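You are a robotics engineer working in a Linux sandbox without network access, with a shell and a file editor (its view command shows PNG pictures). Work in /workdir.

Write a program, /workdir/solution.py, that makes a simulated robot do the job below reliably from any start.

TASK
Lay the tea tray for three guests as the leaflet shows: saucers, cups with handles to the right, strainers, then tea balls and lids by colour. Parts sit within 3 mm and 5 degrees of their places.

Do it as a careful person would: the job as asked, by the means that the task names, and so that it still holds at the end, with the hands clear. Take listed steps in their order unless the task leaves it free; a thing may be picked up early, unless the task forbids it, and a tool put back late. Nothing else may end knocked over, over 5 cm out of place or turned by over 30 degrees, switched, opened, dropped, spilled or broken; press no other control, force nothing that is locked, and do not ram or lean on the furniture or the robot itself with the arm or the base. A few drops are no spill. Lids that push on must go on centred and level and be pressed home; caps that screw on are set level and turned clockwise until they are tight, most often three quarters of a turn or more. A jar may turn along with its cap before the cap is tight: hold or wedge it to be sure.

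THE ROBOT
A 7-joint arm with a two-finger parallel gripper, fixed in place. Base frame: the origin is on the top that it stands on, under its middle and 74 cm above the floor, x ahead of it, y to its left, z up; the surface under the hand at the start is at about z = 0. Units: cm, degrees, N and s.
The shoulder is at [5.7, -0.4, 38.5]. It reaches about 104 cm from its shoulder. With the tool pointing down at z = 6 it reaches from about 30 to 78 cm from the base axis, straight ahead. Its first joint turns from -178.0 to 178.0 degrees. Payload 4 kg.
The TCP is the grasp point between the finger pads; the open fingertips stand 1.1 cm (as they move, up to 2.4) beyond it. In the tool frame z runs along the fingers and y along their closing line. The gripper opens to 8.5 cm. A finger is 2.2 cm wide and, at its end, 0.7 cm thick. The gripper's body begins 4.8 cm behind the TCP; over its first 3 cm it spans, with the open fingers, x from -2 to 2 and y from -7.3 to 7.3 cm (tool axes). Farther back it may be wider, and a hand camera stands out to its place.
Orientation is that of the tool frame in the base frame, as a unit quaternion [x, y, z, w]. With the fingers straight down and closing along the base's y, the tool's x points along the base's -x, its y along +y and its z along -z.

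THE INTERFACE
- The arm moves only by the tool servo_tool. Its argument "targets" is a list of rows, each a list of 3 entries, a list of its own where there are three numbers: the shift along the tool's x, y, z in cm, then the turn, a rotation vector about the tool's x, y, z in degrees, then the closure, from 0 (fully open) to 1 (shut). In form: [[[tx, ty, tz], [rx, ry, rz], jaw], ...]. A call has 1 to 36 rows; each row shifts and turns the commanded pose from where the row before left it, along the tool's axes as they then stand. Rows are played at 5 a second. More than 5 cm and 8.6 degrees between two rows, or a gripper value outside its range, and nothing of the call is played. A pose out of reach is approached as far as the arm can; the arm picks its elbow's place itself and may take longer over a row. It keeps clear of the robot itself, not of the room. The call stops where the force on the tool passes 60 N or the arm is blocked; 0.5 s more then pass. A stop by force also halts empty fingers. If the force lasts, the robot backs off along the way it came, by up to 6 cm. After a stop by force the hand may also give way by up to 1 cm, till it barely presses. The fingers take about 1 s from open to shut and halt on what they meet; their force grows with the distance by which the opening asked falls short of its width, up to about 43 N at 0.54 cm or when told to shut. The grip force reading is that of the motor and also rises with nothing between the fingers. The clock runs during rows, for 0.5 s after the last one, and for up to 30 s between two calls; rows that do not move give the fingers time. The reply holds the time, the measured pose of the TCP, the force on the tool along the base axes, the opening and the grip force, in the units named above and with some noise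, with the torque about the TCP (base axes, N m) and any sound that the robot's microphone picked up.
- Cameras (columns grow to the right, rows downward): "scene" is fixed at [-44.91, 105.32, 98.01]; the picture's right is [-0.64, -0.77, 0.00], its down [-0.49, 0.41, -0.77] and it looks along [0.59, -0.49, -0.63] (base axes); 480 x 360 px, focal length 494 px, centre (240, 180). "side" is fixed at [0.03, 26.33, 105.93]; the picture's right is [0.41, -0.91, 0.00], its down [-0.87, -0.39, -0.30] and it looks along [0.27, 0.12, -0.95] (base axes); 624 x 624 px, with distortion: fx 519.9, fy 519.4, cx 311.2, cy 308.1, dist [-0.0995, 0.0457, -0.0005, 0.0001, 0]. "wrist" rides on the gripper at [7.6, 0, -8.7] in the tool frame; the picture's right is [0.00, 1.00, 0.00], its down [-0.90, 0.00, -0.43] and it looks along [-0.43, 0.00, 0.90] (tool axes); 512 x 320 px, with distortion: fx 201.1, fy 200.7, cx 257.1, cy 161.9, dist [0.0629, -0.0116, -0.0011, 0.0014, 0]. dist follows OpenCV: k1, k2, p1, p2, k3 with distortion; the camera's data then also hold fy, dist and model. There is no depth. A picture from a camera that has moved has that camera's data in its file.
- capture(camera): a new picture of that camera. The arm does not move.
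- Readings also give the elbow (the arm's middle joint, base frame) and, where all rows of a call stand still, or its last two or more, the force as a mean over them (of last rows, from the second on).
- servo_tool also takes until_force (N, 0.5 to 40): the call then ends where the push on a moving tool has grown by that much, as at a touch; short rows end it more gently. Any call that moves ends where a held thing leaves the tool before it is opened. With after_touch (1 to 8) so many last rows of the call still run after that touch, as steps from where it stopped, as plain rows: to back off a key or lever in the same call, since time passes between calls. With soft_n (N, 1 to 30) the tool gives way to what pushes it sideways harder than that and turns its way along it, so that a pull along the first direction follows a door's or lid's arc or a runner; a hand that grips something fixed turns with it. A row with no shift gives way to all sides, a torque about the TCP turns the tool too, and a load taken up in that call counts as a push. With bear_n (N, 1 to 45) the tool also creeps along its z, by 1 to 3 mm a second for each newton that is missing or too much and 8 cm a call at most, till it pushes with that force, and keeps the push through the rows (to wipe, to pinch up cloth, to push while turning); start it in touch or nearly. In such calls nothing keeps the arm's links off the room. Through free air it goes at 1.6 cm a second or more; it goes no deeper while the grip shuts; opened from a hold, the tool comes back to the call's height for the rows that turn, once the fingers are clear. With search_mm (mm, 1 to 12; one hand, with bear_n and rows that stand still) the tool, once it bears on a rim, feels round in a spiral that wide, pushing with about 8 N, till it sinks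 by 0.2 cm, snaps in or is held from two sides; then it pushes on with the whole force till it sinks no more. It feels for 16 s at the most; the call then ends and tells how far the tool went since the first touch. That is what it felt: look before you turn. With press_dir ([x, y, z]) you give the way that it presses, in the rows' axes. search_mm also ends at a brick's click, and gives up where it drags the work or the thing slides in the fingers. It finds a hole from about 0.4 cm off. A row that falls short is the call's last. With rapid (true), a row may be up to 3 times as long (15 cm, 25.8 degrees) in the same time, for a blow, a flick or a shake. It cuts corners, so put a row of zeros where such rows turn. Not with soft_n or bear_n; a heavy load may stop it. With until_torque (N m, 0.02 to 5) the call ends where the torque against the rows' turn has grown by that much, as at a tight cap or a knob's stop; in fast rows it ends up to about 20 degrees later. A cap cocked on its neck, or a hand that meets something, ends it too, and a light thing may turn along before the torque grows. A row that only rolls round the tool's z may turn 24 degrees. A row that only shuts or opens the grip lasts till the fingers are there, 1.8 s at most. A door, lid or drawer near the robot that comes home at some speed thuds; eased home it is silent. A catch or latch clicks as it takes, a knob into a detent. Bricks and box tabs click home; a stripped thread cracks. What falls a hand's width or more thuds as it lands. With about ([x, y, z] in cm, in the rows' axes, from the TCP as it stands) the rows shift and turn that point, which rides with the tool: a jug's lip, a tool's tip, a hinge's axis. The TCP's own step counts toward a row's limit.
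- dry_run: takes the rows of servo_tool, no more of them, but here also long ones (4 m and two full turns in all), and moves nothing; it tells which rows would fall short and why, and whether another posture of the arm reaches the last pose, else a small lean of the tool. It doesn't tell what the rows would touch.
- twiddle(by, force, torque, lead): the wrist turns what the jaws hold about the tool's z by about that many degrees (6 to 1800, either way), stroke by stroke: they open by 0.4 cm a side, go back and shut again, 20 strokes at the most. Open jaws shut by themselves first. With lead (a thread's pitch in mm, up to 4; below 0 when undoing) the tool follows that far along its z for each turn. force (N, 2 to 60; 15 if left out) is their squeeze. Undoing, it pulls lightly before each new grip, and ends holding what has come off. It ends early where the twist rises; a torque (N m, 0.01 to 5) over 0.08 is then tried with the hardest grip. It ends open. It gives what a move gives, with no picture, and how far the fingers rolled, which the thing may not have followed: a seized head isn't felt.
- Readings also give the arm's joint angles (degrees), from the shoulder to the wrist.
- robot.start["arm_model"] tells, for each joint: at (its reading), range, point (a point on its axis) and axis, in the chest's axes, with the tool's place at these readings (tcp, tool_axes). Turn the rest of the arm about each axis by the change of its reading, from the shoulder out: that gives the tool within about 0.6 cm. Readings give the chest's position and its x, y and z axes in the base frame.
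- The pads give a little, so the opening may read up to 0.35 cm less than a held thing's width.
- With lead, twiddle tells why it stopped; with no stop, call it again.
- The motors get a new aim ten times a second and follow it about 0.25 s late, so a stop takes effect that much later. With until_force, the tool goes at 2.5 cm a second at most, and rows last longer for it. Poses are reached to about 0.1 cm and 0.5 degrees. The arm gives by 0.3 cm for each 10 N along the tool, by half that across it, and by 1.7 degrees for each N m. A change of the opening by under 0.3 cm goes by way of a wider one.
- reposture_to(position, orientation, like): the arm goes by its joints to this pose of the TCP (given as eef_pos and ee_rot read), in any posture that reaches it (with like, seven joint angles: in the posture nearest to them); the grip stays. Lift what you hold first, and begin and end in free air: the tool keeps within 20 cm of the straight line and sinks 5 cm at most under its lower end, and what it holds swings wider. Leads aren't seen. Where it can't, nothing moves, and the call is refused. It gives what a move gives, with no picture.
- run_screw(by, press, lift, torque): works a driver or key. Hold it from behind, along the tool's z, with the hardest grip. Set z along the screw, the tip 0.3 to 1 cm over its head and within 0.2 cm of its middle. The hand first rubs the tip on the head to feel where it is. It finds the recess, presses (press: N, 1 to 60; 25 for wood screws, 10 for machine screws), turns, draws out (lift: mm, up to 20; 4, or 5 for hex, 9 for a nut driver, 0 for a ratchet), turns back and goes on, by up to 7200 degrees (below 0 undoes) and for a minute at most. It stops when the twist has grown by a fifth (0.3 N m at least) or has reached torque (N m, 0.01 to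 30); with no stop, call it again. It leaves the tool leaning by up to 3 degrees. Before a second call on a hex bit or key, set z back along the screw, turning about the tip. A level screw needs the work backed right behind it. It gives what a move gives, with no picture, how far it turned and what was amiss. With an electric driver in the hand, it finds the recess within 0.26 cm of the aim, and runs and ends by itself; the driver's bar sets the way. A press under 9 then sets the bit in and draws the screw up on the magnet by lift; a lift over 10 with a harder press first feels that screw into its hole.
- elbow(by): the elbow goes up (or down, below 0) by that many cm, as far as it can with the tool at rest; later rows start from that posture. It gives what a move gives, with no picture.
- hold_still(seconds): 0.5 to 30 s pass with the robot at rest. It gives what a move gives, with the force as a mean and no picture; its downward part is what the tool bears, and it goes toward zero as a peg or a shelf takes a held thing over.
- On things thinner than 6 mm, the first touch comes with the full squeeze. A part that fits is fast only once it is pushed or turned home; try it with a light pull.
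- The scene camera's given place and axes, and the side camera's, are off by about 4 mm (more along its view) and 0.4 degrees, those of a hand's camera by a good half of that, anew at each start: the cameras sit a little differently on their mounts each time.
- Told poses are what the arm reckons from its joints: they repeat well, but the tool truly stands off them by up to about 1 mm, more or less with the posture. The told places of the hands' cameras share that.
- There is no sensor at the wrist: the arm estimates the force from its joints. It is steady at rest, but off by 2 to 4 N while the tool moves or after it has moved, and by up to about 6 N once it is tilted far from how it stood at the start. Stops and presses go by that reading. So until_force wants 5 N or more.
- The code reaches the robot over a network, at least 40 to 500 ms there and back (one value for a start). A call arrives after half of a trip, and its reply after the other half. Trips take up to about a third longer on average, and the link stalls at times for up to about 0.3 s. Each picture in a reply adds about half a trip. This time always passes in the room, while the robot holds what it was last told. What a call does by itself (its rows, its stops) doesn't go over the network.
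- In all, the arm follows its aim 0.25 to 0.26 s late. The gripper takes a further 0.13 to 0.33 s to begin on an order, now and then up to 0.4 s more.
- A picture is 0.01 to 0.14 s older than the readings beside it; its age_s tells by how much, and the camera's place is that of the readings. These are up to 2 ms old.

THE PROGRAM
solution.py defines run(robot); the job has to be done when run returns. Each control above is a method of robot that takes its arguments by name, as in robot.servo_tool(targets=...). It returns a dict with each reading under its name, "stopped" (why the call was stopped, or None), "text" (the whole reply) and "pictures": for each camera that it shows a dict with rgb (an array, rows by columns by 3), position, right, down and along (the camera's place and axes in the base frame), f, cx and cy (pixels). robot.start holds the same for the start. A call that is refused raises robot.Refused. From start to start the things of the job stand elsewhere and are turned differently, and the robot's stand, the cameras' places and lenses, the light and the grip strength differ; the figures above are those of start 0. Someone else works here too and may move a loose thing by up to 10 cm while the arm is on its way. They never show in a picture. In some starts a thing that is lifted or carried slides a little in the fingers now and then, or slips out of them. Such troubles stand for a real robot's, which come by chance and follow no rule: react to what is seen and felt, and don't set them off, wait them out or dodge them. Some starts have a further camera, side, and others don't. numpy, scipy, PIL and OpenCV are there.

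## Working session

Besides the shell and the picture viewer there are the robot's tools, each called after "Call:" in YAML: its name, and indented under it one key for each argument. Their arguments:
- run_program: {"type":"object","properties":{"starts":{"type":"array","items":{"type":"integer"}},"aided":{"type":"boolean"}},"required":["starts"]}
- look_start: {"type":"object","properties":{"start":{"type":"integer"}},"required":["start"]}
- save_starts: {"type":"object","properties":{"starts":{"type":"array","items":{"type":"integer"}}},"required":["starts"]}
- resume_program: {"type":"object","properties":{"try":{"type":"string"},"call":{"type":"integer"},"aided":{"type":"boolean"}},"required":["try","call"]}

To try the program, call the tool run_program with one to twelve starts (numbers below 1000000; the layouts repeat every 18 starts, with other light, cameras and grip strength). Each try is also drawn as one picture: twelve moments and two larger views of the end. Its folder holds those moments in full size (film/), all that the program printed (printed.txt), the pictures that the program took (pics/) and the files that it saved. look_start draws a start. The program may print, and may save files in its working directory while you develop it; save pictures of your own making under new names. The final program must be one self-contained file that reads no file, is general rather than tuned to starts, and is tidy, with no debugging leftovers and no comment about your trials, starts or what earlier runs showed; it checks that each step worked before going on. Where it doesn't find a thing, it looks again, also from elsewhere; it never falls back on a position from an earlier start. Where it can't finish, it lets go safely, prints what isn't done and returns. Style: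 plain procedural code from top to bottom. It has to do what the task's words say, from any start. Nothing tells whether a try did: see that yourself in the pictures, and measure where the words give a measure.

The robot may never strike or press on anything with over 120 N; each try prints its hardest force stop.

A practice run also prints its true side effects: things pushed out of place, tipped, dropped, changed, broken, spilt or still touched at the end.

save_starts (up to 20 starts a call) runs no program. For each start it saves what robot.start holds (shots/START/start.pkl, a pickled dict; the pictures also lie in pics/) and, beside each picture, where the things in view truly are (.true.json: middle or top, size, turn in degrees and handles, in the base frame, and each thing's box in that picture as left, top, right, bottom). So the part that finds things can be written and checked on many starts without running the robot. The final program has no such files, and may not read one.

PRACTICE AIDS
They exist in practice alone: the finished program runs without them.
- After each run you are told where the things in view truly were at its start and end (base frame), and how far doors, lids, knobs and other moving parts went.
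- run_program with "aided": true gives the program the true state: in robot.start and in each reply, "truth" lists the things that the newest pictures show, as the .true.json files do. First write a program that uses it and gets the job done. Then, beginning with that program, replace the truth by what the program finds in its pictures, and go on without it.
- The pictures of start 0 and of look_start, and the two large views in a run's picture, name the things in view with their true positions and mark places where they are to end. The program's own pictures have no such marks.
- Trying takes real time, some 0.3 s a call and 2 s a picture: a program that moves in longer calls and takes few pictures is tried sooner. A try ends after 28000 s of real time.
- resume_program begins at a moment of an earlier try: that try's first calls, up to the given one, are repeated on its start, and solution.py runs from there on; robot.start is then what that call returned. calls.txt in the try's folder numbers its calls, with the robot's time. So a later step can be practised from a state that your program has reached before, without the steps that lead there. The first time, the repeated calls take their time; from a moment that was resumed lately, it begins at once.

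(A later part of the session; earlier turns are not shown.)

```bash
cd /workdir && cat src/p2.py
```

```text
# ---------------------------------------------------------------- pictures

def revolved(*profile):
    return np.vstack([circle(r, h) for r, h in profile])


def ball_points(radius, count):
    return revolved(*[(radius * np.cos(a), radius * np.sin(a))
                      for a in np.linspace(-1.5, 1.5, count)])


HANDLE_LINE = [(2.9, 0, 5.98), (4.65, 0, 5.82), (4.93, 0, 5.5), (5.05, 0, 5.1), (4.98, 0, 3.8),
               (4.77, 0, 3.18), (3.7, 0, 2.7), (2.9, 0, 2.5)]
# What the camera sees of a part: convex pieces for its outline, and rims (radius, height,
# +1 if the part lies within that circle, -1 if it lies round it).
PIECES = {"saucer": [revolved((4.4, 1.92), (4.4, 2.0), (2.2, 0.55)), revolved((2.5, 0), (2.5, 0.45))],
          "cup": [revolved((2.1, 0), (3.0, 1.4), (3.0, 7.2))]
          + [np.vstack([ball_points(0.39, 7)[::4] + end for end in ends])
             for ends in zip(HANDLE_LINE, HANDLE_LINE[1:])],
          "strainer": [revolved((2.92, 3.7), (2.87, 4.5)), revolved((2.15, 0), (2.55, 0.4), (2.55, 3.7))],
          "ball": [ball_points(1.3, 21)[::2] + [0, 0, 1.3]],
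          "lid": [revolved((2.95, 0.7), (3.01, 1.05), (2.1, 1.6), (0.6, 1.85)),
                  revolved((0.55, 1.85), (0.77, 2.5), (0.77, 3.05), (0.5, 3.4))]}
RIMS = {"cup": [(2.66, 7.2, -1)], "strainer": [(2.31, 4.5, -1), (2.85, 4.5, 1)]}
# Each colour's hue window and full strength, in the plane of log(R / G) and log(G / B).
HUES = {"red": ((-45, -25, 25, 42), 0.6), "bamboo": ((38, 50, 64, 72), 0.6),
        "yellow": ((58, 70, 92, 104), 0.65), "green": ((95, 108, 165, 180), 0.24)}
PAINT = {"red": (1, -0.6, -0.4), "yellow": (0.3, 0.5, -0.8), "green": (-1.2, 1.8, -0.6)}
RING_RADIUS, RING_HEIGHT, RING_WIDTH, RING_RISE = 2.8, 0.75, 0.55, 0.4


def chroma(rgb):
    logs = np.log(rgb + 4)
    return logs[..., :2] - logs[..., 1:]


def grey_of(pictures):
    """The colour cast of a camera, from the grey things in its pictures."""
    rgb = np.vstack([cv2.blur(p["rgb"], (3, 3))[::3, ::3].reshape(-1, 3) for p in pictures]).astype(float)
    tints = chroma(rgb)
    return np.median(tints[(np.linalg.norm(tints, axis=1) < 0.35) & (rgb.mean(1) > 45)], axis=0)


def camera_pose(picture):
    pose = shift(*picture["position"])
    pose[:3, :3] = Rotation.from_matrix(
        np.stack([picture["right"], picture["down"], picture["along"]], 1)).as_matrix()
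    return pose


def make_view(picture, grey):
    raw = picture["rgb"].astype(np.float32)
    tint = chroma(cv2.GaussianBlur(raw, (0, 0), 0.9)) - grey
    hue, strength = bearing(tint), np.linalg.norm(tint, axis=-1)
    tones = {name: np.float32(np.interp(hue, window, [0, 1, 1, 0])
                              * np.clip(1.25 * strength / full - 0.25, 0, 1))
             for name, (window, full) in HUES.items()}
    tones[None] = np.log(cv2.GaussianBlur(raw.min(-1), (0, 0), 0.6) + 8)
    return SimpleNamespace(
        picture=picture, pose=camera_pose(picture), rgb=cv2.GaussianBlur(raw, (0, 0), 0.6), tones=tones,
        balance=np.exp([-grey[0], 0, grey[1]]),
        focal=np.array([picture["f"], picture.get("fy", picture["f"])]),
        centre=np.array([picture["cx"], picture["cy"]]),
        dist=np.array(picture.get("dist", np.zeros(5)), float),
        free=np.pad(np.ones(np.array(raw.shape[:2]) - 4, np.float32), 2))


def project(view, points, pose=None):
    local = apply(inverse(view.pose if pose is None else pose), points)
    depth = np.maximum(local[..., 2], 1e-3)
    x, y = local[..., 0] / depth, local[..., 1] / depth
    k1, k2, p1, p2, k3 = view.dist
    r2 = np.minimum(x * x + y * y, 3.0)
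    gain = 1 + r2 * (k1 + r2 * (k2 + r2 * k3))
    x, y = np.clip(x, -9, 9), np.clip(y, -9, 9)
    bent = np.stack([x * gain + 2 * p1 * x * y + p2 * (r2 + 2 * x * x),
                     y * gain + 2 * p2 * x * y + p1 * (r2 + 2 * y * y)], -1)
    return bent * view.focal + view.centre


def point_at(view, pixel, height):
    """Where the sight line through a pixel meets a level plane."""
    matrix = np.array([[view.focal[0], 0, view.centre[0]], [0, view.focal[1], view.centre[1]], [0, 0, 1]])
    line = cv2.undistortPoints(np.array([[pixel]], float), matrix, view.dist).ravel()
    line = view.pose[:3, :3] @ np.r_[line, 1]
    return view.pose[:3, 3] + line * (height - view.pose[2, 3]) / min(line[2], -0.05)


def sample(image, pixels):
    grid = np.asarray(pixels, np.float32)
    grid = grid[None] if grid.ndim == 2 else grid
    values = cv2.remap(image, grid, None, cv2.INTER_LINEAR) if grid.size else np.zeros(0)
    return values.reshape(np.shape(pixels)[:-1] + image.shape[2:])


def uncovered(view, blocks):
    """A mask of the pixels that these blocks on the hand do not cover."""
    covered = np.zeros(view.free.shape, np.uint8)
    for block in blocks:
        hull = cv2.convexHull(project(view, apply(view.tool, block)).round().astype(np.int32))
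        cv2.fillConvexPoly(covered, hull, 1)
    return cv2.dilate(covered, np.ones((9, 9), np.uint8)) == 0


def changed(view, **fields):
    return SimpleNamespace(**{**vars(view), **fields})


def wrist_view(job, picture, gap):
    """A view that knows what covers it.

    Its mask `frame` leaves out the palm and what the hand holds, `free` also the fingers.
    `unloaded` is the same view with the held part left in.
    """
    view = make_view(picture, job.grey)
    view.tool = shift(*-job.camera_offset) @ view.pose @ inverse(job.told_mount)
    view.pose, view.gap = view.tool @ job.mount, gap
    palm = [(x, y, z) for x in (-2, 2) for y in (-3, 3) for z in (-5.5, -7)]
    fingers = []
    for side in (-1, 1):
        balls = finger_balls(gap, side)
        pad, links = balls[balls[:, 3] == 0, :3], balls[balls[:, 3] > 0, :3]
        root = pad[pad[:, 2] < pad[:, 2].min() + 0.1]
        knuckle = [(x, side * y, z) for x in (-2, 2)
                   for y, z in ((gap / 2 + 0.2, fingertip(gap) - 4.3), (1.0, -7.0))]
        fingers += [pad, np.vstack([root, knuckle, links + [0.6, side, 0], links - [0.6, 0, 0]])]
    view.frame = view.free * uncovered(view, [palm])
    view.free = view.frame * uncovered(view, fingers)
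    load = uncovered(view, [apply(job.grip, piece) for piece in PIECES[job.held.kind]] if job.held else [])
    return changed(view, frame=view.frame * load, free=view.free * load, unloaded=view)


def look(job):
    picture = job.robot.capture(camera="wrist")["pictures"]["wrist"]
    return wrist_view(job, picture, job.now["finger_gap"])


# ---------------------------------------------------------------- fitting shapes to edges

def normals_of(pixels, ahead):
    along = unit(ahead - pixels)
    return np.stack([along[:, 1], -along[:, 0]], 1)


def rim_points(view, pose, radius, height, side):
    points = circle(radius, height, 60)
    pixels = project(view, apply(pose, points))
    normals = normals_of(np.roll(pixels, 1, 0), np.roll(pixels, -1, 0))
    return points, normals * side * np.sign((normals * (pixels - pixels.mean(0))).sum())


def outline(view, kind, pose):
    """Points on a part's visible edges, in its frame, with normals in the picture that point off it."""
    hulls = []
    for piece in PIECES[kind]:
        pixels = project(view, apply(pose, piece))
        order = cv2.convexHull(pixels.astype(np.float32), returnPoints=False).ravel()
        order = np.r_[order, order[0]]
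        hulls.append((piece[order], pixels[order], normals_of(pixels[order[:-1]], pixels[order[1:]])))
    eye = apply(inverse(pose), view.pose[:3, 3])
    steepness = unit(eye - [0, 0, HEIGHT[kind]])[2]
    found = []
    for piece, pixels, normals in hulls:
        marks = np.r_[0, np.cumsum(np.linalg.norm(np.diff(pixels, axis=0), axis=1))]
        places = np.linspace(0, marks[-1], int(np.clip(marks[-1] / 2.5, 16, 160)), endpoint=False)
        index = np.minimum(np.searchsorted(marks, places, side="right") - 1, len(normals) - 1)
        points = np.stack([np.interp(places, marks, piece[:, i]) for i in range(3)], 1)
        probes = project(view, apply(pose, points)) + 1.5 * normals[index]
        free = np.ones(len(points), bool)
        if kind in RIMS and steepness > 0.5:  # from above, a glossy wall mirrors what it stands on
            free = (points[:, 2] > HEIGHT[kind] - 0.5) | (np.hypot(points[:, 0], points[:, 1]) > 3.4)
        for other, corners, outward in hulls:
            if other is not piece:
                free &= (probes @ outward.T - (corners[:-1] * outward).sum(1)).max(1) > 0.5
        found.append((points[free], normals[index][free]))
    if steepness > 0.3:
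        found += [rim_points(view, pose, *rim) for rim in RIMS.get(kind, [])]
    return np.vstack([p for p, _ in found]), np.vstack([n for _, n in found])


def in_sight(view, points, blockers):
    """Which points are in the picture and hidden by neither the hand nor a solid."""
    pixels, local = project(view, points), apply(inverse(view.tool), points)
    between_pads = (np.abs(local[:, 1]) < view.gap / 2 + 0.2) & (local[:, 2] > -2.5)
    seen = np.where(between_pads, sample(view.frame, pixels), sample(view.free, pixels)) > 0.99
    if blockers:
        steps = np.r_[0.5:4:0.35, 4:14:0.7][:, None, None]
        rays = points + steps * unit(view.pose[:3, 3] - points)
        seen &= (distance(blockers, rays) > np.minimum(0.08 * steps[..., 0] - 0.05, 0.25)).all(0)
    return seen


def strongest(scores, offsets, reach):
    """Offset and height of the best peak in each row, nearer ones preferred."""
    inner = scores[:, 1:-1]
    peaks = (inner >= scores[:, :-2]) & (inner >= scores[:, 2:])
    best = (inner * peaks * np.exp(-0.7 * (offsets[1:-1] / reach) ** 2)).argmax(1) + 1
    left, top, right = (scores[np.arange(len(best)), best + k] for k in (-1, 0, 1))
    part = np.clip((left - right) / np.minimum(2 * (left - 2 * top + right), -1e-6), -0.5, 0.5)
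    return offsets[best] + part * (offsets[1] - offsets[0]), top * peaks.any(1)


def find_edges(view, part, pixels, normals, reach):
    """How far along each normal the part's edge is, and how clear it is, from 0 to 1."""
    offsets = np.arange(-reach - 0.5, reach + 0.6, 0.5)

    def along(image, extra):
        return sample(image, pixels[:, None] + (offsets + extra)[:, None] * normals[:, None])

    change = along(view.rgb, -0.75) - along(view.rgb, 0.75)
    scores = np.linalg.norm(change, axis=-1)
    if part.colour:
        tone = view.tones[part.colour]
        drop = np.maximum(along(tone, -0.8), along(tone, -2.0)) - 0.8 * along(tone, 3.0)
        paint = np.maximum((change * view.balance) @ PAINT[part.colour], 0)
        scores = scores ** 0.6 * (3 * paint) ** 0.4 * np.clip(7 * drop - 0.3, 0, 1)
    elif part.kind == "saucer":
        scores = np.maximum(change.min(-1), 0) * 1.7
    offset, top = strongest(scores, offsets, reach)
    return offset, np.clip(top / 12, 0, 1)


def leeway(view, pose):
    """The pixels that count as one unit of misfit: more than one where a thing is near."""
    return max(1, view.focal[0] / np.linalg.norm(view.pose[:3, 3] - pose[:3, 3]) / 10)


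def solve(residuals, weights, values, spread, scale):
    """Two robust Gauss-Newton steps; `spread` says how far each value may be from zero."""
    for _ in range(2):
        now = residuals(values)
        slopes = np.stack([(residuals(values + 0.01 * e) - now) / 0.01 for e in np.eye(len(values))], 1)
        weight = weights / (1 + (now / scale) ** 2) / (2 * scale) ** 2
        matrix = slopes.T @ (slopes * weight[:, None]) + np.diag(1 / spread ** 2)
        values = values - np.linalg.solve(matrix, slopes.T @ (weight * now) + values / spread ** 2)
    return values


def fit(part, guess, views, spread, reaches=(8, 5, 3, 2), blockers=(), axes=np.eye(4)):
    """The pose near `guess` that puts the part's outline on edges, and how well it does.

    `spread` is how far the pose may shift (cm) and turn (degrees) along `axes`. The score is
    the share of the visible outline that lies on edges; `seen` counts whole outlines in sight.
    """
    frame = axes.copy()
    frame[:3, 3] = middle(part.kind, guess)
    within = inverse(frame) @ guess

    def posed(values):
        return frame @ shift(*values[:3]) @ turn(*values[3:]) @ within

    def matches(reach):
        pose, found, seen = posed(values), [], 0
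        for view in views:
            if sample(view.free, project(view, apply(pose, PIECES[part.kind][0][::9]))).max() > 0:
                points, normals = outline(view, part.kind, pose)
                keep = in_sight(view, apply(pose, points), blockers)
                if keep.mean() > 0.2:
                    points, normals, seen = points[keep], normals[keep], seen + keep.mean()
                    pixels = project(view, apply(pose, points))
                    offset, weight = find_edges(view, part, pixels, normals, reach)
                    found.append((view, points, normals / leeway(view, frame),
                                  pixels + offset[:, None] * normals, weight))
        return found, seen

    def residuals(trial):
        pose = posed(trial)
        return np.concatenate([((project(view, apply(pose, points)) - edges) * normals).sum(1)
                               for view, points, normals, edges, _ in pairs])

    values, spread = np.zeros(6), np.array(spread, float)
    for reach in reaches:
        pairs, seen = matches(reach)
        if not pairs:
            return SimpleNamespace(pose=guess, score=0.0, seen=0.0)
        weights = np.concatenate([pair[4] for pair in pairs])
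        values = solve(residuals, weights, values, spread, max(0.5, reach / 4))
    score = np.mean(np.minimum(1.5 * weights, 1) * np.exp(-(residuals(values) / 1.3) ** 2))
    return SimpleNamespace(pose=posed(values), score=score, seen=seen)


def ring_matches(view, tray, reach, blockers=()):
    """Points on the tray's three dark rings, their normals, where they show, and how clearly."""
    rims = [rim_points(view, tray @ shift(x), RING_RADIUS, RING_HEIGHT, 1) for x in RING_X]
    points = np.vstack([rim[0] + [x, 0, 0] for rim, x in zip(rims, RING_X)])
    normals = np.vstack([rim[1] for rim in rims])
    world = apply(tray, points)
    pixels = project(view, world)
    outward = unit(points - np.repeat(RING_X, 60)[:, None] * [1, 0, 0] - RING_HEIGHT * UP)
    half = sum(np.abs(((project(view, apply(tray, points + step)) - pixels) * normals).sum(1))
               for step in (outward * RING_WIDTH / 2, UP * RING_RISE / 2))[:, None]
    offsets = np.arange(-reach - 0.5, reach + 0.6, 0.5)
    red = np.ascontiguousarray(view.rgb[..., 0])

    def along(extra):
        return sample(red, pixels[:, None] + (offsets + extra)[..., None] * normals[:, None])

    blur = 1 + half / 4
    inner, outer = along(-half - blur) - along(-half + blur), along(half + blur) - along(half - blur)
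    scores = np.sqrt(np.maximum(inner, 0) * np.maximum(outer, 0))
    offset, top = strongest(scores, offsets, reach)
    keep = in_sight(view, world, blockers)
    return (points, normals / leeway(view, tray), pixels + offset[:, None] * normals,
            np.clip(top / 12, 0, 1) * keep, keep)


def fit_tray(job, guess, views, spread, reaches, blockers=()):
    """Fit the tray's pose (x, y, z, turn) and, with six more spreads, the camera's seat."""
    def poses(values):
        seat = shift(*values[4:7]) @ turn(*values[7:]) if len(values) > 4 else np.eye(4)
        return guess @ shift(*values[:3]) @ turn(z=values[3]), job.mount @ seat

    def residuals(trial):
        tray, mount = poses(trial)
        return np.concatenate([((project(view, apply(tray, points), view.tool @ mount) - edges)
                                * normals).sum(1) for view, (points, normals, edges, *_) in zip(views, pairs)])

    values, spread = np.zeros(len(spread)), np.array(spread, float)
    for reach in reaches:
        tray, mount = poses(values)
        for view in views:
            view.pose = view.tool @ mount
        pairs = [ring_matches(view, tray, reach, blockers) for view in views]
        weights = np.concatenate([pair[3] for pair in pairs])
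        values = solve(residuals, weights, values, spread, max(0.5, reach / 4))
    count = sum(pair[4].sum() for pair in pairs)
    score = np.sum(np.minimum(1.5 * weights, 1) * np.exp(-(residuals(values) / 1.3) ** 2)) / max(count, 1)
    tray, mount = poses(values)
    return SimpleNamespace(pose=tray, mount=mount, score=score, seen=count / 60)
```

```bash
cd /workdir && cat src/p3.py
```

```text
# ---------------------------------------------------------------- finding things

# Two circles on or round each part; the first shows more of its colour than the second.
# Height, first radius, second radius.
BANDS = {"cup": (7.2, 2.8, 1.9), "lid": (1.1, 2.2, 3.7), "strainer": (4.5, 2.6, 2.0),
         "saucer": (2.0, 3.8, 4.9), "ball": (1.3, 0.6, 2.1)}
LYING_BANDS = (3.0, 2.0, 6.0)
# Where the camera looks: x and y from the tray, distance, and its bearing from the tray's x.
TRAY_VIEWS = [(0, -4, 32, 90), (-3, 0, 23, 180), (3, 0, 23, 0)]
TABLE_VIEWS = [(32, 6, 34, 20), (32, -4, 32, 110), (0, -20, 32, 90), (-28, -10, 32, 160),
               (-30, 4, 34, 90)]
WIDER_VIEWS = [(-40, 8, 40, 150), (-35, -25, 38, 120), (-12, -16, 28, 180), (15, -14, 28, 20),
               (42, -16, 38, 60), (42, 16, 38, 60), (24, 0, 28, 70)]
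LAST_VIEWS = [(-5, 0, 30, 170), (5, 0, 30, 10)]
GOOD = 0.55  # the least score of a fit that is believed
STIFF = 1e-3


def name_of(part):
    return f"{part.colour} {part.kind}" if part.colour else part.kind


def laid(job, kind, place):
    return next((part for part in job.parts if part.kind == kind and part.place == place), None)


def goal_of(job, kind, place):
    """Where a part belongs, going by what it is to rest on."""
    below, height, _ = RESTS[kind]
    foot = apply(job.tray, [RING_X[place], 0, 0])
    if below != "tray":
        support = laid(job, below, place)
        support = (support.pose if support else goal_of(job, below, place))[:3, 3]
        # Each part has a little play in its support, which is used to get back over the ring.
        slack = 0.2 if kind == "ball" else 0.07
        foot = support + np.clip((foot - support) * [1, 1, 0], -slack, slack)
    return shift(*foot + height * UP) @ turn(z=bearing(job.tray[:3, 0]))


def level_grid(xs, ys):
    return np.stack([*np.meshgrid(xs, ys), np.zeros((len(ys), len(xs)))], -1)


def spot_tray(views):
    """The best match of the tray's shape to what is bamboo in the pictures, and its score."""
    points = level_grid(np.arange(-60, 105, 0.5), np.arange(-100, 100, 0.5)) + [0, 0, 2.2]
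    bamboo = np.max([sample(view.tones["bamboo"] * view.free, project(view, points))
                     for view in views], axis=0)
    patch = level_grid(*[np.arange(-20, 20.1, 0.5)] * 2)
    best = 0, None
    for angle in range(0, 180, 3):
        over = (np.abs(apply(turn(z=-angle), patch)[..., :2]) - TRAY_HALF).max(-1)
        inside, rim, margin = over < 0, (over < 0) & (over > -1.2), (over > 0.6) & (over < 2.6)
        kernel = (inside / inside.sum() + rim / rim.sum()) / 2 - margin / margin.sum()
        scores = cv2.filter2D(bamboo, -1, np.float32(kernel), borderType=cv2.BORDER_CONSTANT)
        if scores.max() > best[0]:
            x, y, _ = points.reshape(-1, 3)[scores.argmax()]
            pose = shift(x, y, MAT_TOP) @ turn(z=angle)
            best = scores.max(), pose if pose[:2, 1] @ [x, y] > 0 else pose @ turn(z=180)
    return best


def fit_leaflet(job, views):
    """Shift the leaflet so that its sides and its foot lie where the pictures turn bright."""
    corners = np.array([(-1, 0, 1), (-1, 0, 0), (1, 0, 0), (1, 0, 1)]) * [LEAFLET_HALF, 0, LEAFLET_HEIGHT]
    rim = np.vstack([np.linspace(a, b, 30)[3:-3] for a, b in zip(corners, corners[1:])])
    inward = np.repeat([(0.5, 0, 0), (0, 0, 0.8), (-0.5, 0, 0)], 24, axis=0)
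    shifts = level_grid(np.arange(-5, 5, 0.2), np.arange(-2, 2, 0.2)).reshape(-1, 1, 3)
    scores = 0
    for view in views:
        inner, outer = (project(view, apply(job.room, apply(job.leaflet, points) + shifts))
                        for points in (rim + inward, rim - inward / 2))
        rise = sample(view.tones[None], inner) - sample(view.tones[None], outer)
        scores = scores + (rise * sample(view.free, inner) * sample(view.free, outer)).sum(1)
    job.leaflet = shift(*shifts[np.argmax(scores), 0]) @ job.leaflet


def spots(job, views, colour, bands):
    """Free places on the table where the pictures show these bands, the clearest first."""
    pitch, (height, *radii) = 0.3, bands
    points = apply(job.room, level_grid(np.arange(-56, 62, pitch), np.arange(-44, 31, pitch)))
    steps = [(circle(radius / pitch, 0, 12)[:, 1::-1]).round().astype(int) for radius in radii]
    scores = []
    for ground in (0, MAT_TOP):
        layer = points + [0, 0, ground + height]
        votes, count = 0, 4
        for view in views:
            pixels = project(view, layer)
            image, free = sample(view.tones[colour], pixels), sample(view.free, pixels)
            free *= np.minimum(1, 32 / np.linalg.norm(layer - view.pose[:3, 3], axis=-1)) ** 3
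            for first, second in zip(*steps):
                weight = np.minimum(np.roll(free, first, (0, 1)), np.roll(free, second, (0, 1)))
                rise = np.roll(image, first, (0, 1)) - np.roll(image, second, (0, 1))
                votes, count = votes + weight * np.clip(3 * rise, -1, 1), count + weight
        scores.append(votes / count)
    best = np.max(scores, axis=0)
    peaks = (best >= cv2.dilate(best, np.ones((13, 13)))) & (best > 0.2)
    places = points[peaks] + np.outer(np.argmax(scores, axis=0)[peaks], [0, 0, MAT_TOP])
    places = places[np.argsort(-best[peaks])]
    return places[distance(obstacles(job), places + [0, 0, 1.3]) > 0.35]


def blockers_for(job, part, pose):
    """The solids that may hide a part at this pose. A ball shows through the mouth of what it lies in."""
    solids = []
    for other in resting(job, part):
        gap = flat_gap(other.pose[:3, 3], pose[:3, 3])
        if part.kind == "ball" and other.kind in RIMS and gap < 2:
            wall = (RIMS[other.kind][0][0] + 0.1, -1.2, 0), (3.2, 1.2, HEIGHT[other.kind])
            solids += [box(other.pose @ turn(z=angle), wall) for angle in range(0, 360, 45)]
        elif gap < 16:
            solids += solids_of([other])
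    return solids


def aim_handle(part, pose, views):
    """Turn a cup about its axis so that its handle covers the most of its colour."""
    if part.kind != "cup":
        return pose
    angles = np.arange(0, 360, 4)
    line = np.vstack([np.linspace(a, b, 4) for a, b in zip(HANDLE_LINE[1:-2], HANDLE_LINE[2:-1])])
    points = np.array([apply(pose @ turn(z=angle), line) for angle in angles])
    body = [box(pose @ turn(z=angle), ((-2.2, -2.2, 0), (2.2, 2.2, 7.2))) for angle in (0, 30, 60)]
    scores = 0
    for view in views:
        steps = np.arange(-9, 9, 0.7)[:, None, None, None]
        clear = distance(body, points + steps * unit(view.pose[:3, 3] - points)).min(0) > 0.2
        pixels = project(view, points)
        tone = sample(view.tones[part.colour], pixels)
        scores = scores + ((tone - 0.3) * clear * sample(view.free, pixels)).sum(1)
    return pose @ turn(z=angles[np.argmax(scores)])


def fit_standing(job, part, guess, views):
    """Fit a part that stands on the table, the mat or the tray, or aslant on some edge."""
    blockers = blockers_for(job, part, guess)
    twist = 8 if part.kind == "cup" else STIFF
    tilt = STIFF if part.kind == "ball" else 12
    guess = aim_handle(part, guess, views)
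    free = fit(part, guess, views, [1.5, 1.5, 0.7, tilt, tilt, twist], (7, 5, 3, 2), blockers, guess)
    if free.score < GOOD / 2:
        return free
    if part.kind == "cup":
        free = fit(part, aim_handle(part, free.pose, views), views, [1, 1, 0.7, 12, 12, twist],
                   (4, 2, 2), blockers, free.pose)
    top = apply(free.pose, [0, 0, BANDS[part.kind][0]])
    ground = MAT_TOP * (top[2] - BANDS[part.kind][0] > MAT_TOP / 2)
    if (np.abs(apply(inverse(job.tray), top)[:2]) < TRAY_HALF).all():
        ground = MAT_TOP + TRAY_FLOOR
    level = fit(part, shift(*top[:2], ground) @ turn(z=bearing(free.pose[:3, 0])), views,
                [1, 1, STIFF, STIFF, STIFF, twist], (4, 2, 2), blockers)
    aslant = tilt_of(free.pose) > 7.5 and free.score > level.score + 0.02
    return free if aslant or free.score > level.score + 0.15 else level


def shows_bare_rim(job, place, views):
    """Whether the far rim of the cup at this place shows its colour, which a strainer would hide."""
    cup, tones = goal_of(job, "cup", place), []
    rims = apply(cup, [circle(radius, HEIGHT["cup"]) for radius in (2.65, 2.83, 3.0)])
    for view in views:
        far = (rims[0] - cup[:3, 3])[:, :2] @ (cup[:2, 3] - view.pose[:2, 3]) > 0
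        tone = sample(view.tones[COLOURS[place]], project(view, rims)).max(0)
        tones += list(tone[far & in_sight(view, rims[1], ())])
    return len(tones) > 0 and np.mean(tones) > 0.15


def fit_seated(job, part, place, views):
    """Fit a part that has come down in or near one of its places on the tray."""
    goal, twist = goal_of(job, part.kind, place), 8 if part.kind == "cup" else STIFF
    if part.kind == "strainer" and (shows_bare_rim(job, place, views) or not laid(job, "cup", place)):
        return SimpleNamespace(pose=goal, score=0.0, seen=0.0)
    return fit(part, aim_handle(part, goal, views), views, [1, 1, 0.3, 3, 3, twist], (7, 5, 3, 2),
               blockers_for(job, part, goal))


def fit_lying(job, part, place, views):
    """Fit a cup or strainer that lies on its side."""
    blockers, fits = blockers_for(job, part, shift(*place)), []
    lying = turn(y=90) @ shift(z=-HEIGHT[part.kind] / 2)
    for angle in range(0, 360, 30):
        found = SimpleNamespace(pose=shift(*place + RADIUS[part.kind] * UP) @ turn(z=angle) @ lying)
        for reaches in ((12, 8, 5), (5, 3, 2)):
            guess = aim_handle(part, found.pose, views)
            axes = turn(z=bearing(guess[:3, 2]))
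            found = fit(part, guess, views, [2, 2, 0.3, 8, 3, 20], reaches, blockers, axes)
        fits.append(found)
    return max(fits, key=lambda found: found.score)


def believed(found):
    return found.score > GOOD and found.seen > 0.5


def find_parts(job, views):
    """Look through the pictures for every part whose place is not known."""
    for part in job.parts:
        if part.pose is not None:
            continue
        places = spots(job, views, part.colour, BANDS[part.kind])[:5]
        fits = [fit_standing(job, part, shift(*place), views) for place in places]
        fits += [fit_seated(job, part, place, views) for place in range(3)
                 if not laid(job, part.kind, place)]
        if part.kind in RIMS and not any(found.score > 0.7 for found in fits):
            places = spots(job, views, part.colour, LYING_BANDS)[:3]
            fits += [fit_lying(job, part, place, views) for place in places]
        taken = part.refuted + [middle(part.kind, other.pose) for other in resting(job)
                                if other.kind == part.kind]
        fits = [found for found in fits if believed(found)
                and all(np.linalg.norm(middle(part.kind, found.pose) - spot) > 2 for spot in taken)]
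        if fits:
            part.pose = max(fits, key=lambda found: found.score * found.seen / (found.seen + 0.3)).pose


def look_from(job, point, distance, side=None):
    travel(job, view_pose(job, point, distance, side))
    return look(job)


def look_round(job, places):
    views = []
    for x, y, distance, side in places:
        try:
            views.append(look_from(job, apply(job.room, [x, y, 2]), distance,
                                   side + bearing(job.room[:3, 0])))
        except Trouble as trouble:
            print(f"One view is left out: {trouble}.")
    return views


def find_tray(job):
    """Find the tray in the first pictures, or else with the wrist camera, round the base."""
    views = [make_view(picture, grey_of([picture])) for picture in job.robot.start["pictures"].values()]
    score, pose = spot_tray(views)
    for around in (0, 40, -40, 80, -80):
        if score > 0.4:
            break
        here = polar(tool_pose(job))
        there = np.array([around, 36, 30, 0, 0, 0])
        follow(job, [[from_polar(*values) for values in np.linspace(here, there, 20)]])
        score, pose = spot_tray([look(job)])
    if score <= 0.4:
        raise Trouble("the tray is not to be seen")
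    job.tray, job.room = pose, shift(z=-MAT_TOP) @ pose


def survey(job):
    """Fit the tray and the wrist camera's seat, then find every part."""
    find_tray(job)
    views = look_round(job, TRAY_VIEWS[:1])
    score, pose = spot_tray(views)
    job.tray = fit_tray(job, pose if score > 0.4 else job.tray, views, [2, 2, STIFF, 4], (10, 7, 4, 2)).pose
    if flat_gap(job.tray[:3, 3], job.room[:3, 3]) < 4:
        job.room = shift(z=-MAT_TOP) @ job.tray
    views += look_round(job, TRAY_VIEWS[1:] + TABLE_VIEWS)
    job.grey = grey_of([view.picture for view in views])
    found = fit_tray(job, job.tray, views, [2, 2, STIFF, 3] + [0.3] * 3 + [0.4] * 3, (6, 4, 3, 2, 2))
    if found.score < 0.6:
        raise Trouble("the tray's rings do not show clearly")
    job.tray, job.mount = found.pose, found.mount
    views = [wrist_view(job, view.picture, FULL_GAP) for view in views]
    fit_leaflet(job, views)
    find_parts(job, views)
    search(job, views, WIDER_VIEWS)


def search(job, views, places):
    """Look from one place after another until every part is found."""
    for place in places:
        if all(part.pose is not None for part in job.parts):
            return
        views = views + look_round(job, [place])
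        find_parts(job, views)
```

```bash
cd /workdir && cat src/p4.py
```

```text
# ---------------------------------------------------------------- choosing grips

# The opening on the way in, and the width that is held.
OPENING = {"saucer": FULL_GAP, "cup": 7.8, "strainer": 7.2, "ball": 4.2, "lid": 3.4}
WIDTH = {"saucer": 8.4, "cup": 6.0, "strainer": 5.8, "ball": 2.6, "lid": 1.54}
# The opening that is asked for where the full squeeze would shoot a part out or crush it.
SQUEEZE = {"saucer": 8.0, "ball": 2.515}
ALIKE = {"saucer": 16, "ball": 2}  # on so many sides a grip that has failed would be the same
FIRM_GAP = 8.28  # a saucer that reads narrower has begun to slide out
# The height at which the pads meet a part, and how far the fingertips pass that point.
CONTACT = {"saucer": (1.65, 0.5), "cup": (5.8, 1.5), "strainer": (4.4, 0.5), "ball": (1.35, 0.5),
           "lid": (2.5, 0.5)}
LEANS, SAUCER_LEANS = (-24, -12, 0, 12, 24), (0, 10, 20, 30, 37, 43)
SAUCER_CHORD = 0.9  # a saucer is wider than the hand opens, so it is held this far off its middle
SAUCER_RUN = 1.3  # the fingers come down this much farther out and then slide in
LYING = 45  # a part that is tilted by more lies on its side
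MOST_TRIES = 8
OFF_RING = {"saucer": 0.14, "cup": 0.15, "strainer": 0.18, "lid": 0.21}  # passes at the first try
SIDES = np.arange(0, 360, 4)
SPINS = np.array([turn(z=side) for side in SIDES])


def grasp(kind, lean, height, bite):
    """The tool's pose in a part's frame, with the camera towards its x."""
    x, edge = (-SAUCER_CHORD, -1.1) if kind == "saucer" else (0, 0)
    if kind == "saucer":  # the lower edge of a leaning finger has to stay off the ground
        bite = min(bite, (height - 0.15 - 2.2 * np.sin(np.radians(lean))) / np.cos(np.radians(lean)))
    return shift(x, 0, height) @ hand_down(0, lean) @ shift(edge, 0, bite - fingertip(WIDTH[kind]))


def usual_grasps(kind):
    """Grasps from above, a row for each lean and a column for each side, and what the lean costs."""
    leans = np.array(SAUCER_LEANS if kind == "saucer" else LEANS)
    grasps = np.array([SPINS @ grasp(kind, lean, *CONTACT[kind]) for lean in leans])
    return grasps, np.abs(leans)[:, None] / 40


def way_out(kind, holds):
    """Tool poses in the part's frame, from the grasp on, that take the open fingers off it."""
    back = -unit(holds[..., :3, 0] * [1, 1, 0]) * (SAUCER_RUN if kind == "saucer" else 0)
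    ways = np.array([holds] * 4)
    for way, length in zip(ways[1:], (0, 1.8, 6)):
        way[..., :3, 3] += back - length * holds[..., :3, 2]
    return ways


def effort(job, part, poses, holds):
    """How hard it is to hold a part at these poses by these grasps; 10 and more cannot be done."""
    poses, holds = np.broadcast_arrays(poses, holds)
    ways = way_out(part.kind, holds).reshape(4, -1, 4, 4)
    tools = poses.reshape(-1, 4, 4) @ ways
    cost = strain(tools).reshape(4, -1).max(0)
    room = np.full(len(cost), 3.0)
    balls, solids = hand_balls(WIDTH[part.kind], OPENING[part.kind]), obstacles(job, part)
    for way, tool in zip(ways, tools):
        fine = (cost < 10) & (room > -0.1)
        room[fine] = np.minimum(room[fine], clearance(solids, balls, tool[fine]))
        if part.kind == "cup":
            room[fine] = np.minimum(room[fine], clearance([box(np.eye(4), HANDLE_BOX)], balls, way[fine]))
    cost += 1.5 * np.maximum(1.2 - room, 0) ** 2 + 0.05 * (3 - room) + 10 * (room <= -0.1)
    return cost.reshape(poses.shape[:-2])


def release_pose(kind, goal):
    """Where a part is let go. The fingers do not fit into a strainer, so a ball drops from its rim."""
    return shift(z=RESTS[kind][2] - 0.4) @ goal if kind == "ball" else goal


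def choose_grasp(job, part, goal):
    """The best grasp that serves both where the part is and at its goal, and its cost."""
    grasps, cost = usual_grasps(part.kind)
    there = effort(job, part, release_pose(part.kind, goal), grasps)
    if part.kind == "cup":
        there += 0.5 * (np.abs(wrap(SIDES)) > 90)  # the camera does not see the handle
    else:
        there = there.min(1, keepdims=True)
    if part.kind in ALIKE and part.tried is not None:
        turned = bearing((part.pose @ grasps)[..., :3, 0]) - part.tried
        there = there + (np.cos(np.radians(ALIKE[part.kind] * turned)) > -0.5)
    cost = cost + there + effort(job, part, part.pose, grasps)
    return grasps.reshape(-1, 4, 4)[cost.argmin()], cost.min()


# ---------------------------------------------------------------- taking and setting down

def clear_above(job, tool, least=0):
    """The lowest pose straight above this one where the hand and its load are well clear."""
    heights = least + np.arange(14)
    poses = np.array([shift(z=height) @ tool for height in heights])
    room = clearance(obstacles(job), loaded_balls(job), poses)
    return poses[np.argmax(np.minimum(room, 2.2) - heights / 100)]


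def rise(job):
    move(job, clear_above(job, tool_pose(job), 0.1), 1.2)


def refit(job, part, view, give=0.0):
    """Fit a part close to where it is taken to be; `give` is how far it may have tilted."""
    twist = 5 if part.kind == "cup" else STIFF
    tilt = max(give, 3 if tilt_of(part.pose) > 1 else STIFF) if part.kind != "ball" else STIFF
    lift = 0.05 if tilt == STIFF else 0.15
    axes = swing_to(UP, part.pose[:3, 2])
    return fit(part, part.pose, [view], [0.7, 0.7, lift, tilt, tilt, twist], (10, 6, 3, 2),
               blockers_for(job, part, part.pose), axes)


def see_held(job):
    """Take a picture and measure in it how the part lies in the fingers.

    It may have slid down, or also forward, or also have swung; the plainest fit that serves wins.
    """
    part, view = job.held, look(job)
    guess = view.tool @ job.grip
    axes = swing_to(view.tool[:3, 2], -guess[:3, 2]) @ view.tool
    twist = 3 if part.kind == "cup" else STIFF
    fits = [fit(part, guess, [view.unloaded], [forward, 0.2, 0.4, swing / 2, swing, twist],
                (12, 7, 4, 2, 2), (), axes) for forward, swing in ((0.01, STIFF), (0.5, STIFF), (0.5, 3))]
    found = fits[np.argmax([found.score - 0.06 * rank for rank, found in enumerate(fits)])]
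    if part.kind == "ball":
        gone = found.score < 0.45 or np.linalg.norm(found.pose[:3, 3] - guess[:3, 3]) > 0.9
    else:
        gone = view.gap < SQUEEZE.get(part.kind, 0.8) + 0.1
    if gone:
        part.pose = job.held = None
        raise Trouble(f"the {name_of(part)} is not in the fingers")
    if found.score < 0.45:
        raise Trouble(f"the {name_of(part)} does not lie in the fingers as it should")
    job.grip, job.sight = inverse(view.tool) @ found.pose, view
    return view


def hover(job, part, hold):
    """Go over a part with the fingers open and look at it once more."""
    travel(job, part.pose @ way_out(part.kind, hold)[-1], OPENING[part.kind])
    view, before = look(job), part.pose
    found = refit(job, part, view)
    if found.score < 0.7 and tilt_of(before) < LYING and before[2, 3] < 2:
        afresh = fit_standing(job, part, before, [view])
        found = afresh if afresh.score > found.score + 0.1 else found
    part.pose = found.pose if believed(found) else None
    part.refuted = [middle(part.kind, before)] if found.score < 0.3 and found.seen > 0.5 else []
    if part.pose is None or flat_gap(part.pose[:3, 3], before[:3, 3]) > 1.2:
        raise Trouble(f"the {name_of(part)} is not where it was")


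def take(job, part, hold):
    """From over a part, grip it, lift it a little to see that the grip holds, and lift it clear."""
    way = part.pose @ way_out(part.kind, hold)[::-1]
    if play(job, paced([tool_pose(job), *way[:3]], 0.5) + paced(way[2:], 0.2) + [way[3]], until_force=8):
        raise Trouble(f"the fingers met something on the way to the {name_of(part)}")
    set_gap(job, SQUEEZE.get(part.kind, 0))
    grip = inverse(tool_pose(job)) @ part.pose
    grip[1, 3] -= apply(grip, [0, 0, hold[2, 3]])[1]
    job.held, job.grip, part.tried = part, grip, bearing(way[3][:3, 0])
    move(job, shift(z=1.4) @ way[3], 0.7)
    see_held(job)
    if part.kind == "saucer" and (job.now["finger_gap"] < FIRM_GAP or tilt_of(job.grip @ inverse(grip)) > 5):
        play(job, paced([tool_pose(job), way[3]], 0.3), until_force=6)
        job.held, job.grip = part, grip
        let_go(job)
        raise Trouble("the grip on the saucer is not firm")
    rise(job)


def lower(job, seat, slack):
    """Lower the held part until it rests, which must be within `slack` of the seat's height."""
    near = shift(z=slack) @ seat
    rows = paced([tool_pose(job), near], 0.25) + paced([near, shift(z=-slack - 0.4) @ seat], 0.1)
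    part, stopped = job.held, play(job, rows, until_force=6)
    if not stopped or not job.held or tool_pose(job)[2, 3] > near[2, 3]:
        raise Trouble(f"the {name_of(part)} did not come to rest at the right height")


def centre(job, aim):
    """Nudge the held part until it is right over its place; the joints stick and slip a little."""
    spot = middle(job.held.kind, aim @ job.grip)
    for _ in range(8):
        if flat_gap(middle(job.held.kind, tool_pose(job) @ job.grip), spot) < 0.035:
            break
        if play(job, [aim], until_force=6):
            break
    if not job.held:
        raise Trouble("the part has left the fingers")


def let_go(job):
    """Open the fingers and draw them off the part."""
    part = job.held
    part.pose, job.held = tool_pose(job) @ job.grip, None
    way = part.pose @ way_out(part.kind, inverse(job.grip))
    set_gap(job, OPENING[part.kind])
    follow(job, [way[:3]], 0.5)
    move(job, way[3])


# ---------------------------------------------------------------- laying the tray

def see_support(job, kind, place, view):
    """Measure what the part in the hand is to rest on."""
    below = RESTS[kind][0]
    if below == "tray":
        found = fit_tray(job, job.tray, [view], [0.5, 0.5, STIFF, 0.1], (8, 5, 3, 2),
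                         solids_of(resting(job)) + tray_solids(job)[1:])
    else:
        found = refit(job, laid(job, below, place), view)
    if found.score < GOOD or found.seen < 0.3:
        raise Trouble(f"the {below} is not where it was")
    if below != "tray":
        support = laid(job, below, place)
        agree = flat_gap(found.pose[:3, 3], support.pose[:3, 3]) < 0.25
        support.pose = between(support.pose, found.pose, 0.5 if agree else 1)
        if not in_place(job, support, place, MOST_TRIES):
            support.place = None
            raise Trouble(f"the {name_of(support)} has shifted")
    elif flat_gap(found.pose[:3, 3], job.tray[:3, 3]) > 0.25:
        job.tray = found.pose


def tool_for(job, goal, side):
    """The tool pose that puts the held part at the goal, a round one with the camera at `side`."""
    hold = inverse(job.grip)
    if job.held.kind == "cup":
        return goal @ hold
    return shift(*goal[:3, 3]) @ turn(z=side - bearing(hold[:3, 0])) @ hold


def lookout(job, goal, seat):
    """A tool pose beside the seat from which the camera sees past the held part to its support."""
    below, _, depth = RESTS[job.held.kind]
    rim = apply(goal, circle(RADIUS.get(below, RING_RADIUS), depth))
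    others = [part for part in resting(job) if flat_gap(part.pose[:3, 3], goal[:3, 3]) > 2]
    blockers, plans = tray_solids(job)[1:] + solids_of(others), []
    for back in (4.5, 7, 9.5, 12):
        tool = clear_above(job, shift(*-back * unit(seat[:3, 0] * [1, 1, 0])) @ seat, 1.5)
        view = changed(job.sight, tool=tool, pose=tool @ job.mount)
        plans.append((strain(tool)[0] + back / 25 - 2 * in_sight(view, rim, blockers).mean(), tool))
    return min(plans, key=lambda plan: plan[0])[1]


def choose_side(job, place):
    """The best bearing of the camera for laying the held part, or None if the grip does not serve."""
    goal = release_pose(job.held.kind, goal_of(job, job.held.kind, place))
    spun = np.array([tool_for(job, goal, side) for side in SIDES]) @ job.grip
    cost = effort(job, job.held, spun, inverse(job.grip))
    return SIDES[cost.argmin()] if cost.min() < 10 else None


def lay(job, place, side):
    """Carry the held part to its place, seat it, let go and see where it has come to rest."""
    part, kind = job.held, job.held.kind

    def seat():
        return tool_for(job, goal_of(job, kind, place), side)

    over = shift(z=RESTS[kind][2] + 0.4)
    travel(job, lookout(job, goal_of(job, kind, place), over @ seat()))
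    see_support(job, kind, place, see_held(job))
    above = shift(z=1) @ over @ seat()
    follow(job, [[tool_pose(job), shift(z=tool_pose(job)[2, 3] - above[2, 3]) @ above, above]], 2)
    see_held(job)
    goal = goal_of(job, kind, place)
    if kind == "ball":
        lowest = apply(seat(), hand_balls(WIDTH[kind])[:, :3])[:, 2].min()
        aim = shift(z=goal[2, 3] + RESTS[kind][2] + 0.25 - lowest) @ seat()
        move(job, aim, 0.4)
    else:
        move(job, over @ seat(), 0.4)
        lower(job, seat(), 0.5)
        aim = shift(z=tool_pose(job)[2, 3] - seat()[2, 3] + 0.08) @ seat()
    centre(job, aim)
    let_go(job)
    if kind != "ball":
        goal = shift(*part.pose[:2, 3], goal[2, 3]) @ turn(z=bearing(part.pose[:3, 0]))
    part.pose, part.tried = goal, None
    found = refit(job, part, look(job), give=2)
    part.pose = found.pose if believed(found) else None
    if part.pose is None:
        raise Trouble(f"the {name_of(part)} does not show in its place")


def in_place(job, part, place, tries):
    """Whether a part sits as it should; after several tries the margin to the limits is less."""
    goal = goal_of(job, part.kind, place)
    off = middle(part.kind, part.pose) - middle(part.kind, goal)
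    if part.kind == "ball":
        return np.linalg.norm(off) < 1.5
    from_ring = flat_gap(middle(part.kind, part.pose), apply(job.tray, [RING_X[place], 0, 0]))
    twist = abs(wrap(bearing(part.pose[:3, 0]) - bearing(goal[:3, 0]))) * (part.kind == "cup")
    return (from_ring < min(OFF_RING[part.kind] + 0.035 * tries, 0.3) and abs(off[2]) < 0.5
            and max(twist, tilt_of(part.pose)) < min(3.3 + 0.35 * tries, 5))


def accept(job, part, place, tries):
    """Count a part as laid if it sits as it should."""
    if in_place(job, part, place, tries):
        height = goal_of(job, part.kind, place)[2, 3]
        part.pose = shift(*middle(part.kind, part.pose)[:2], height) @ turn(z=bearing(part.pose[:3, 0]))
        part.place = place
    return part.place is not None
```

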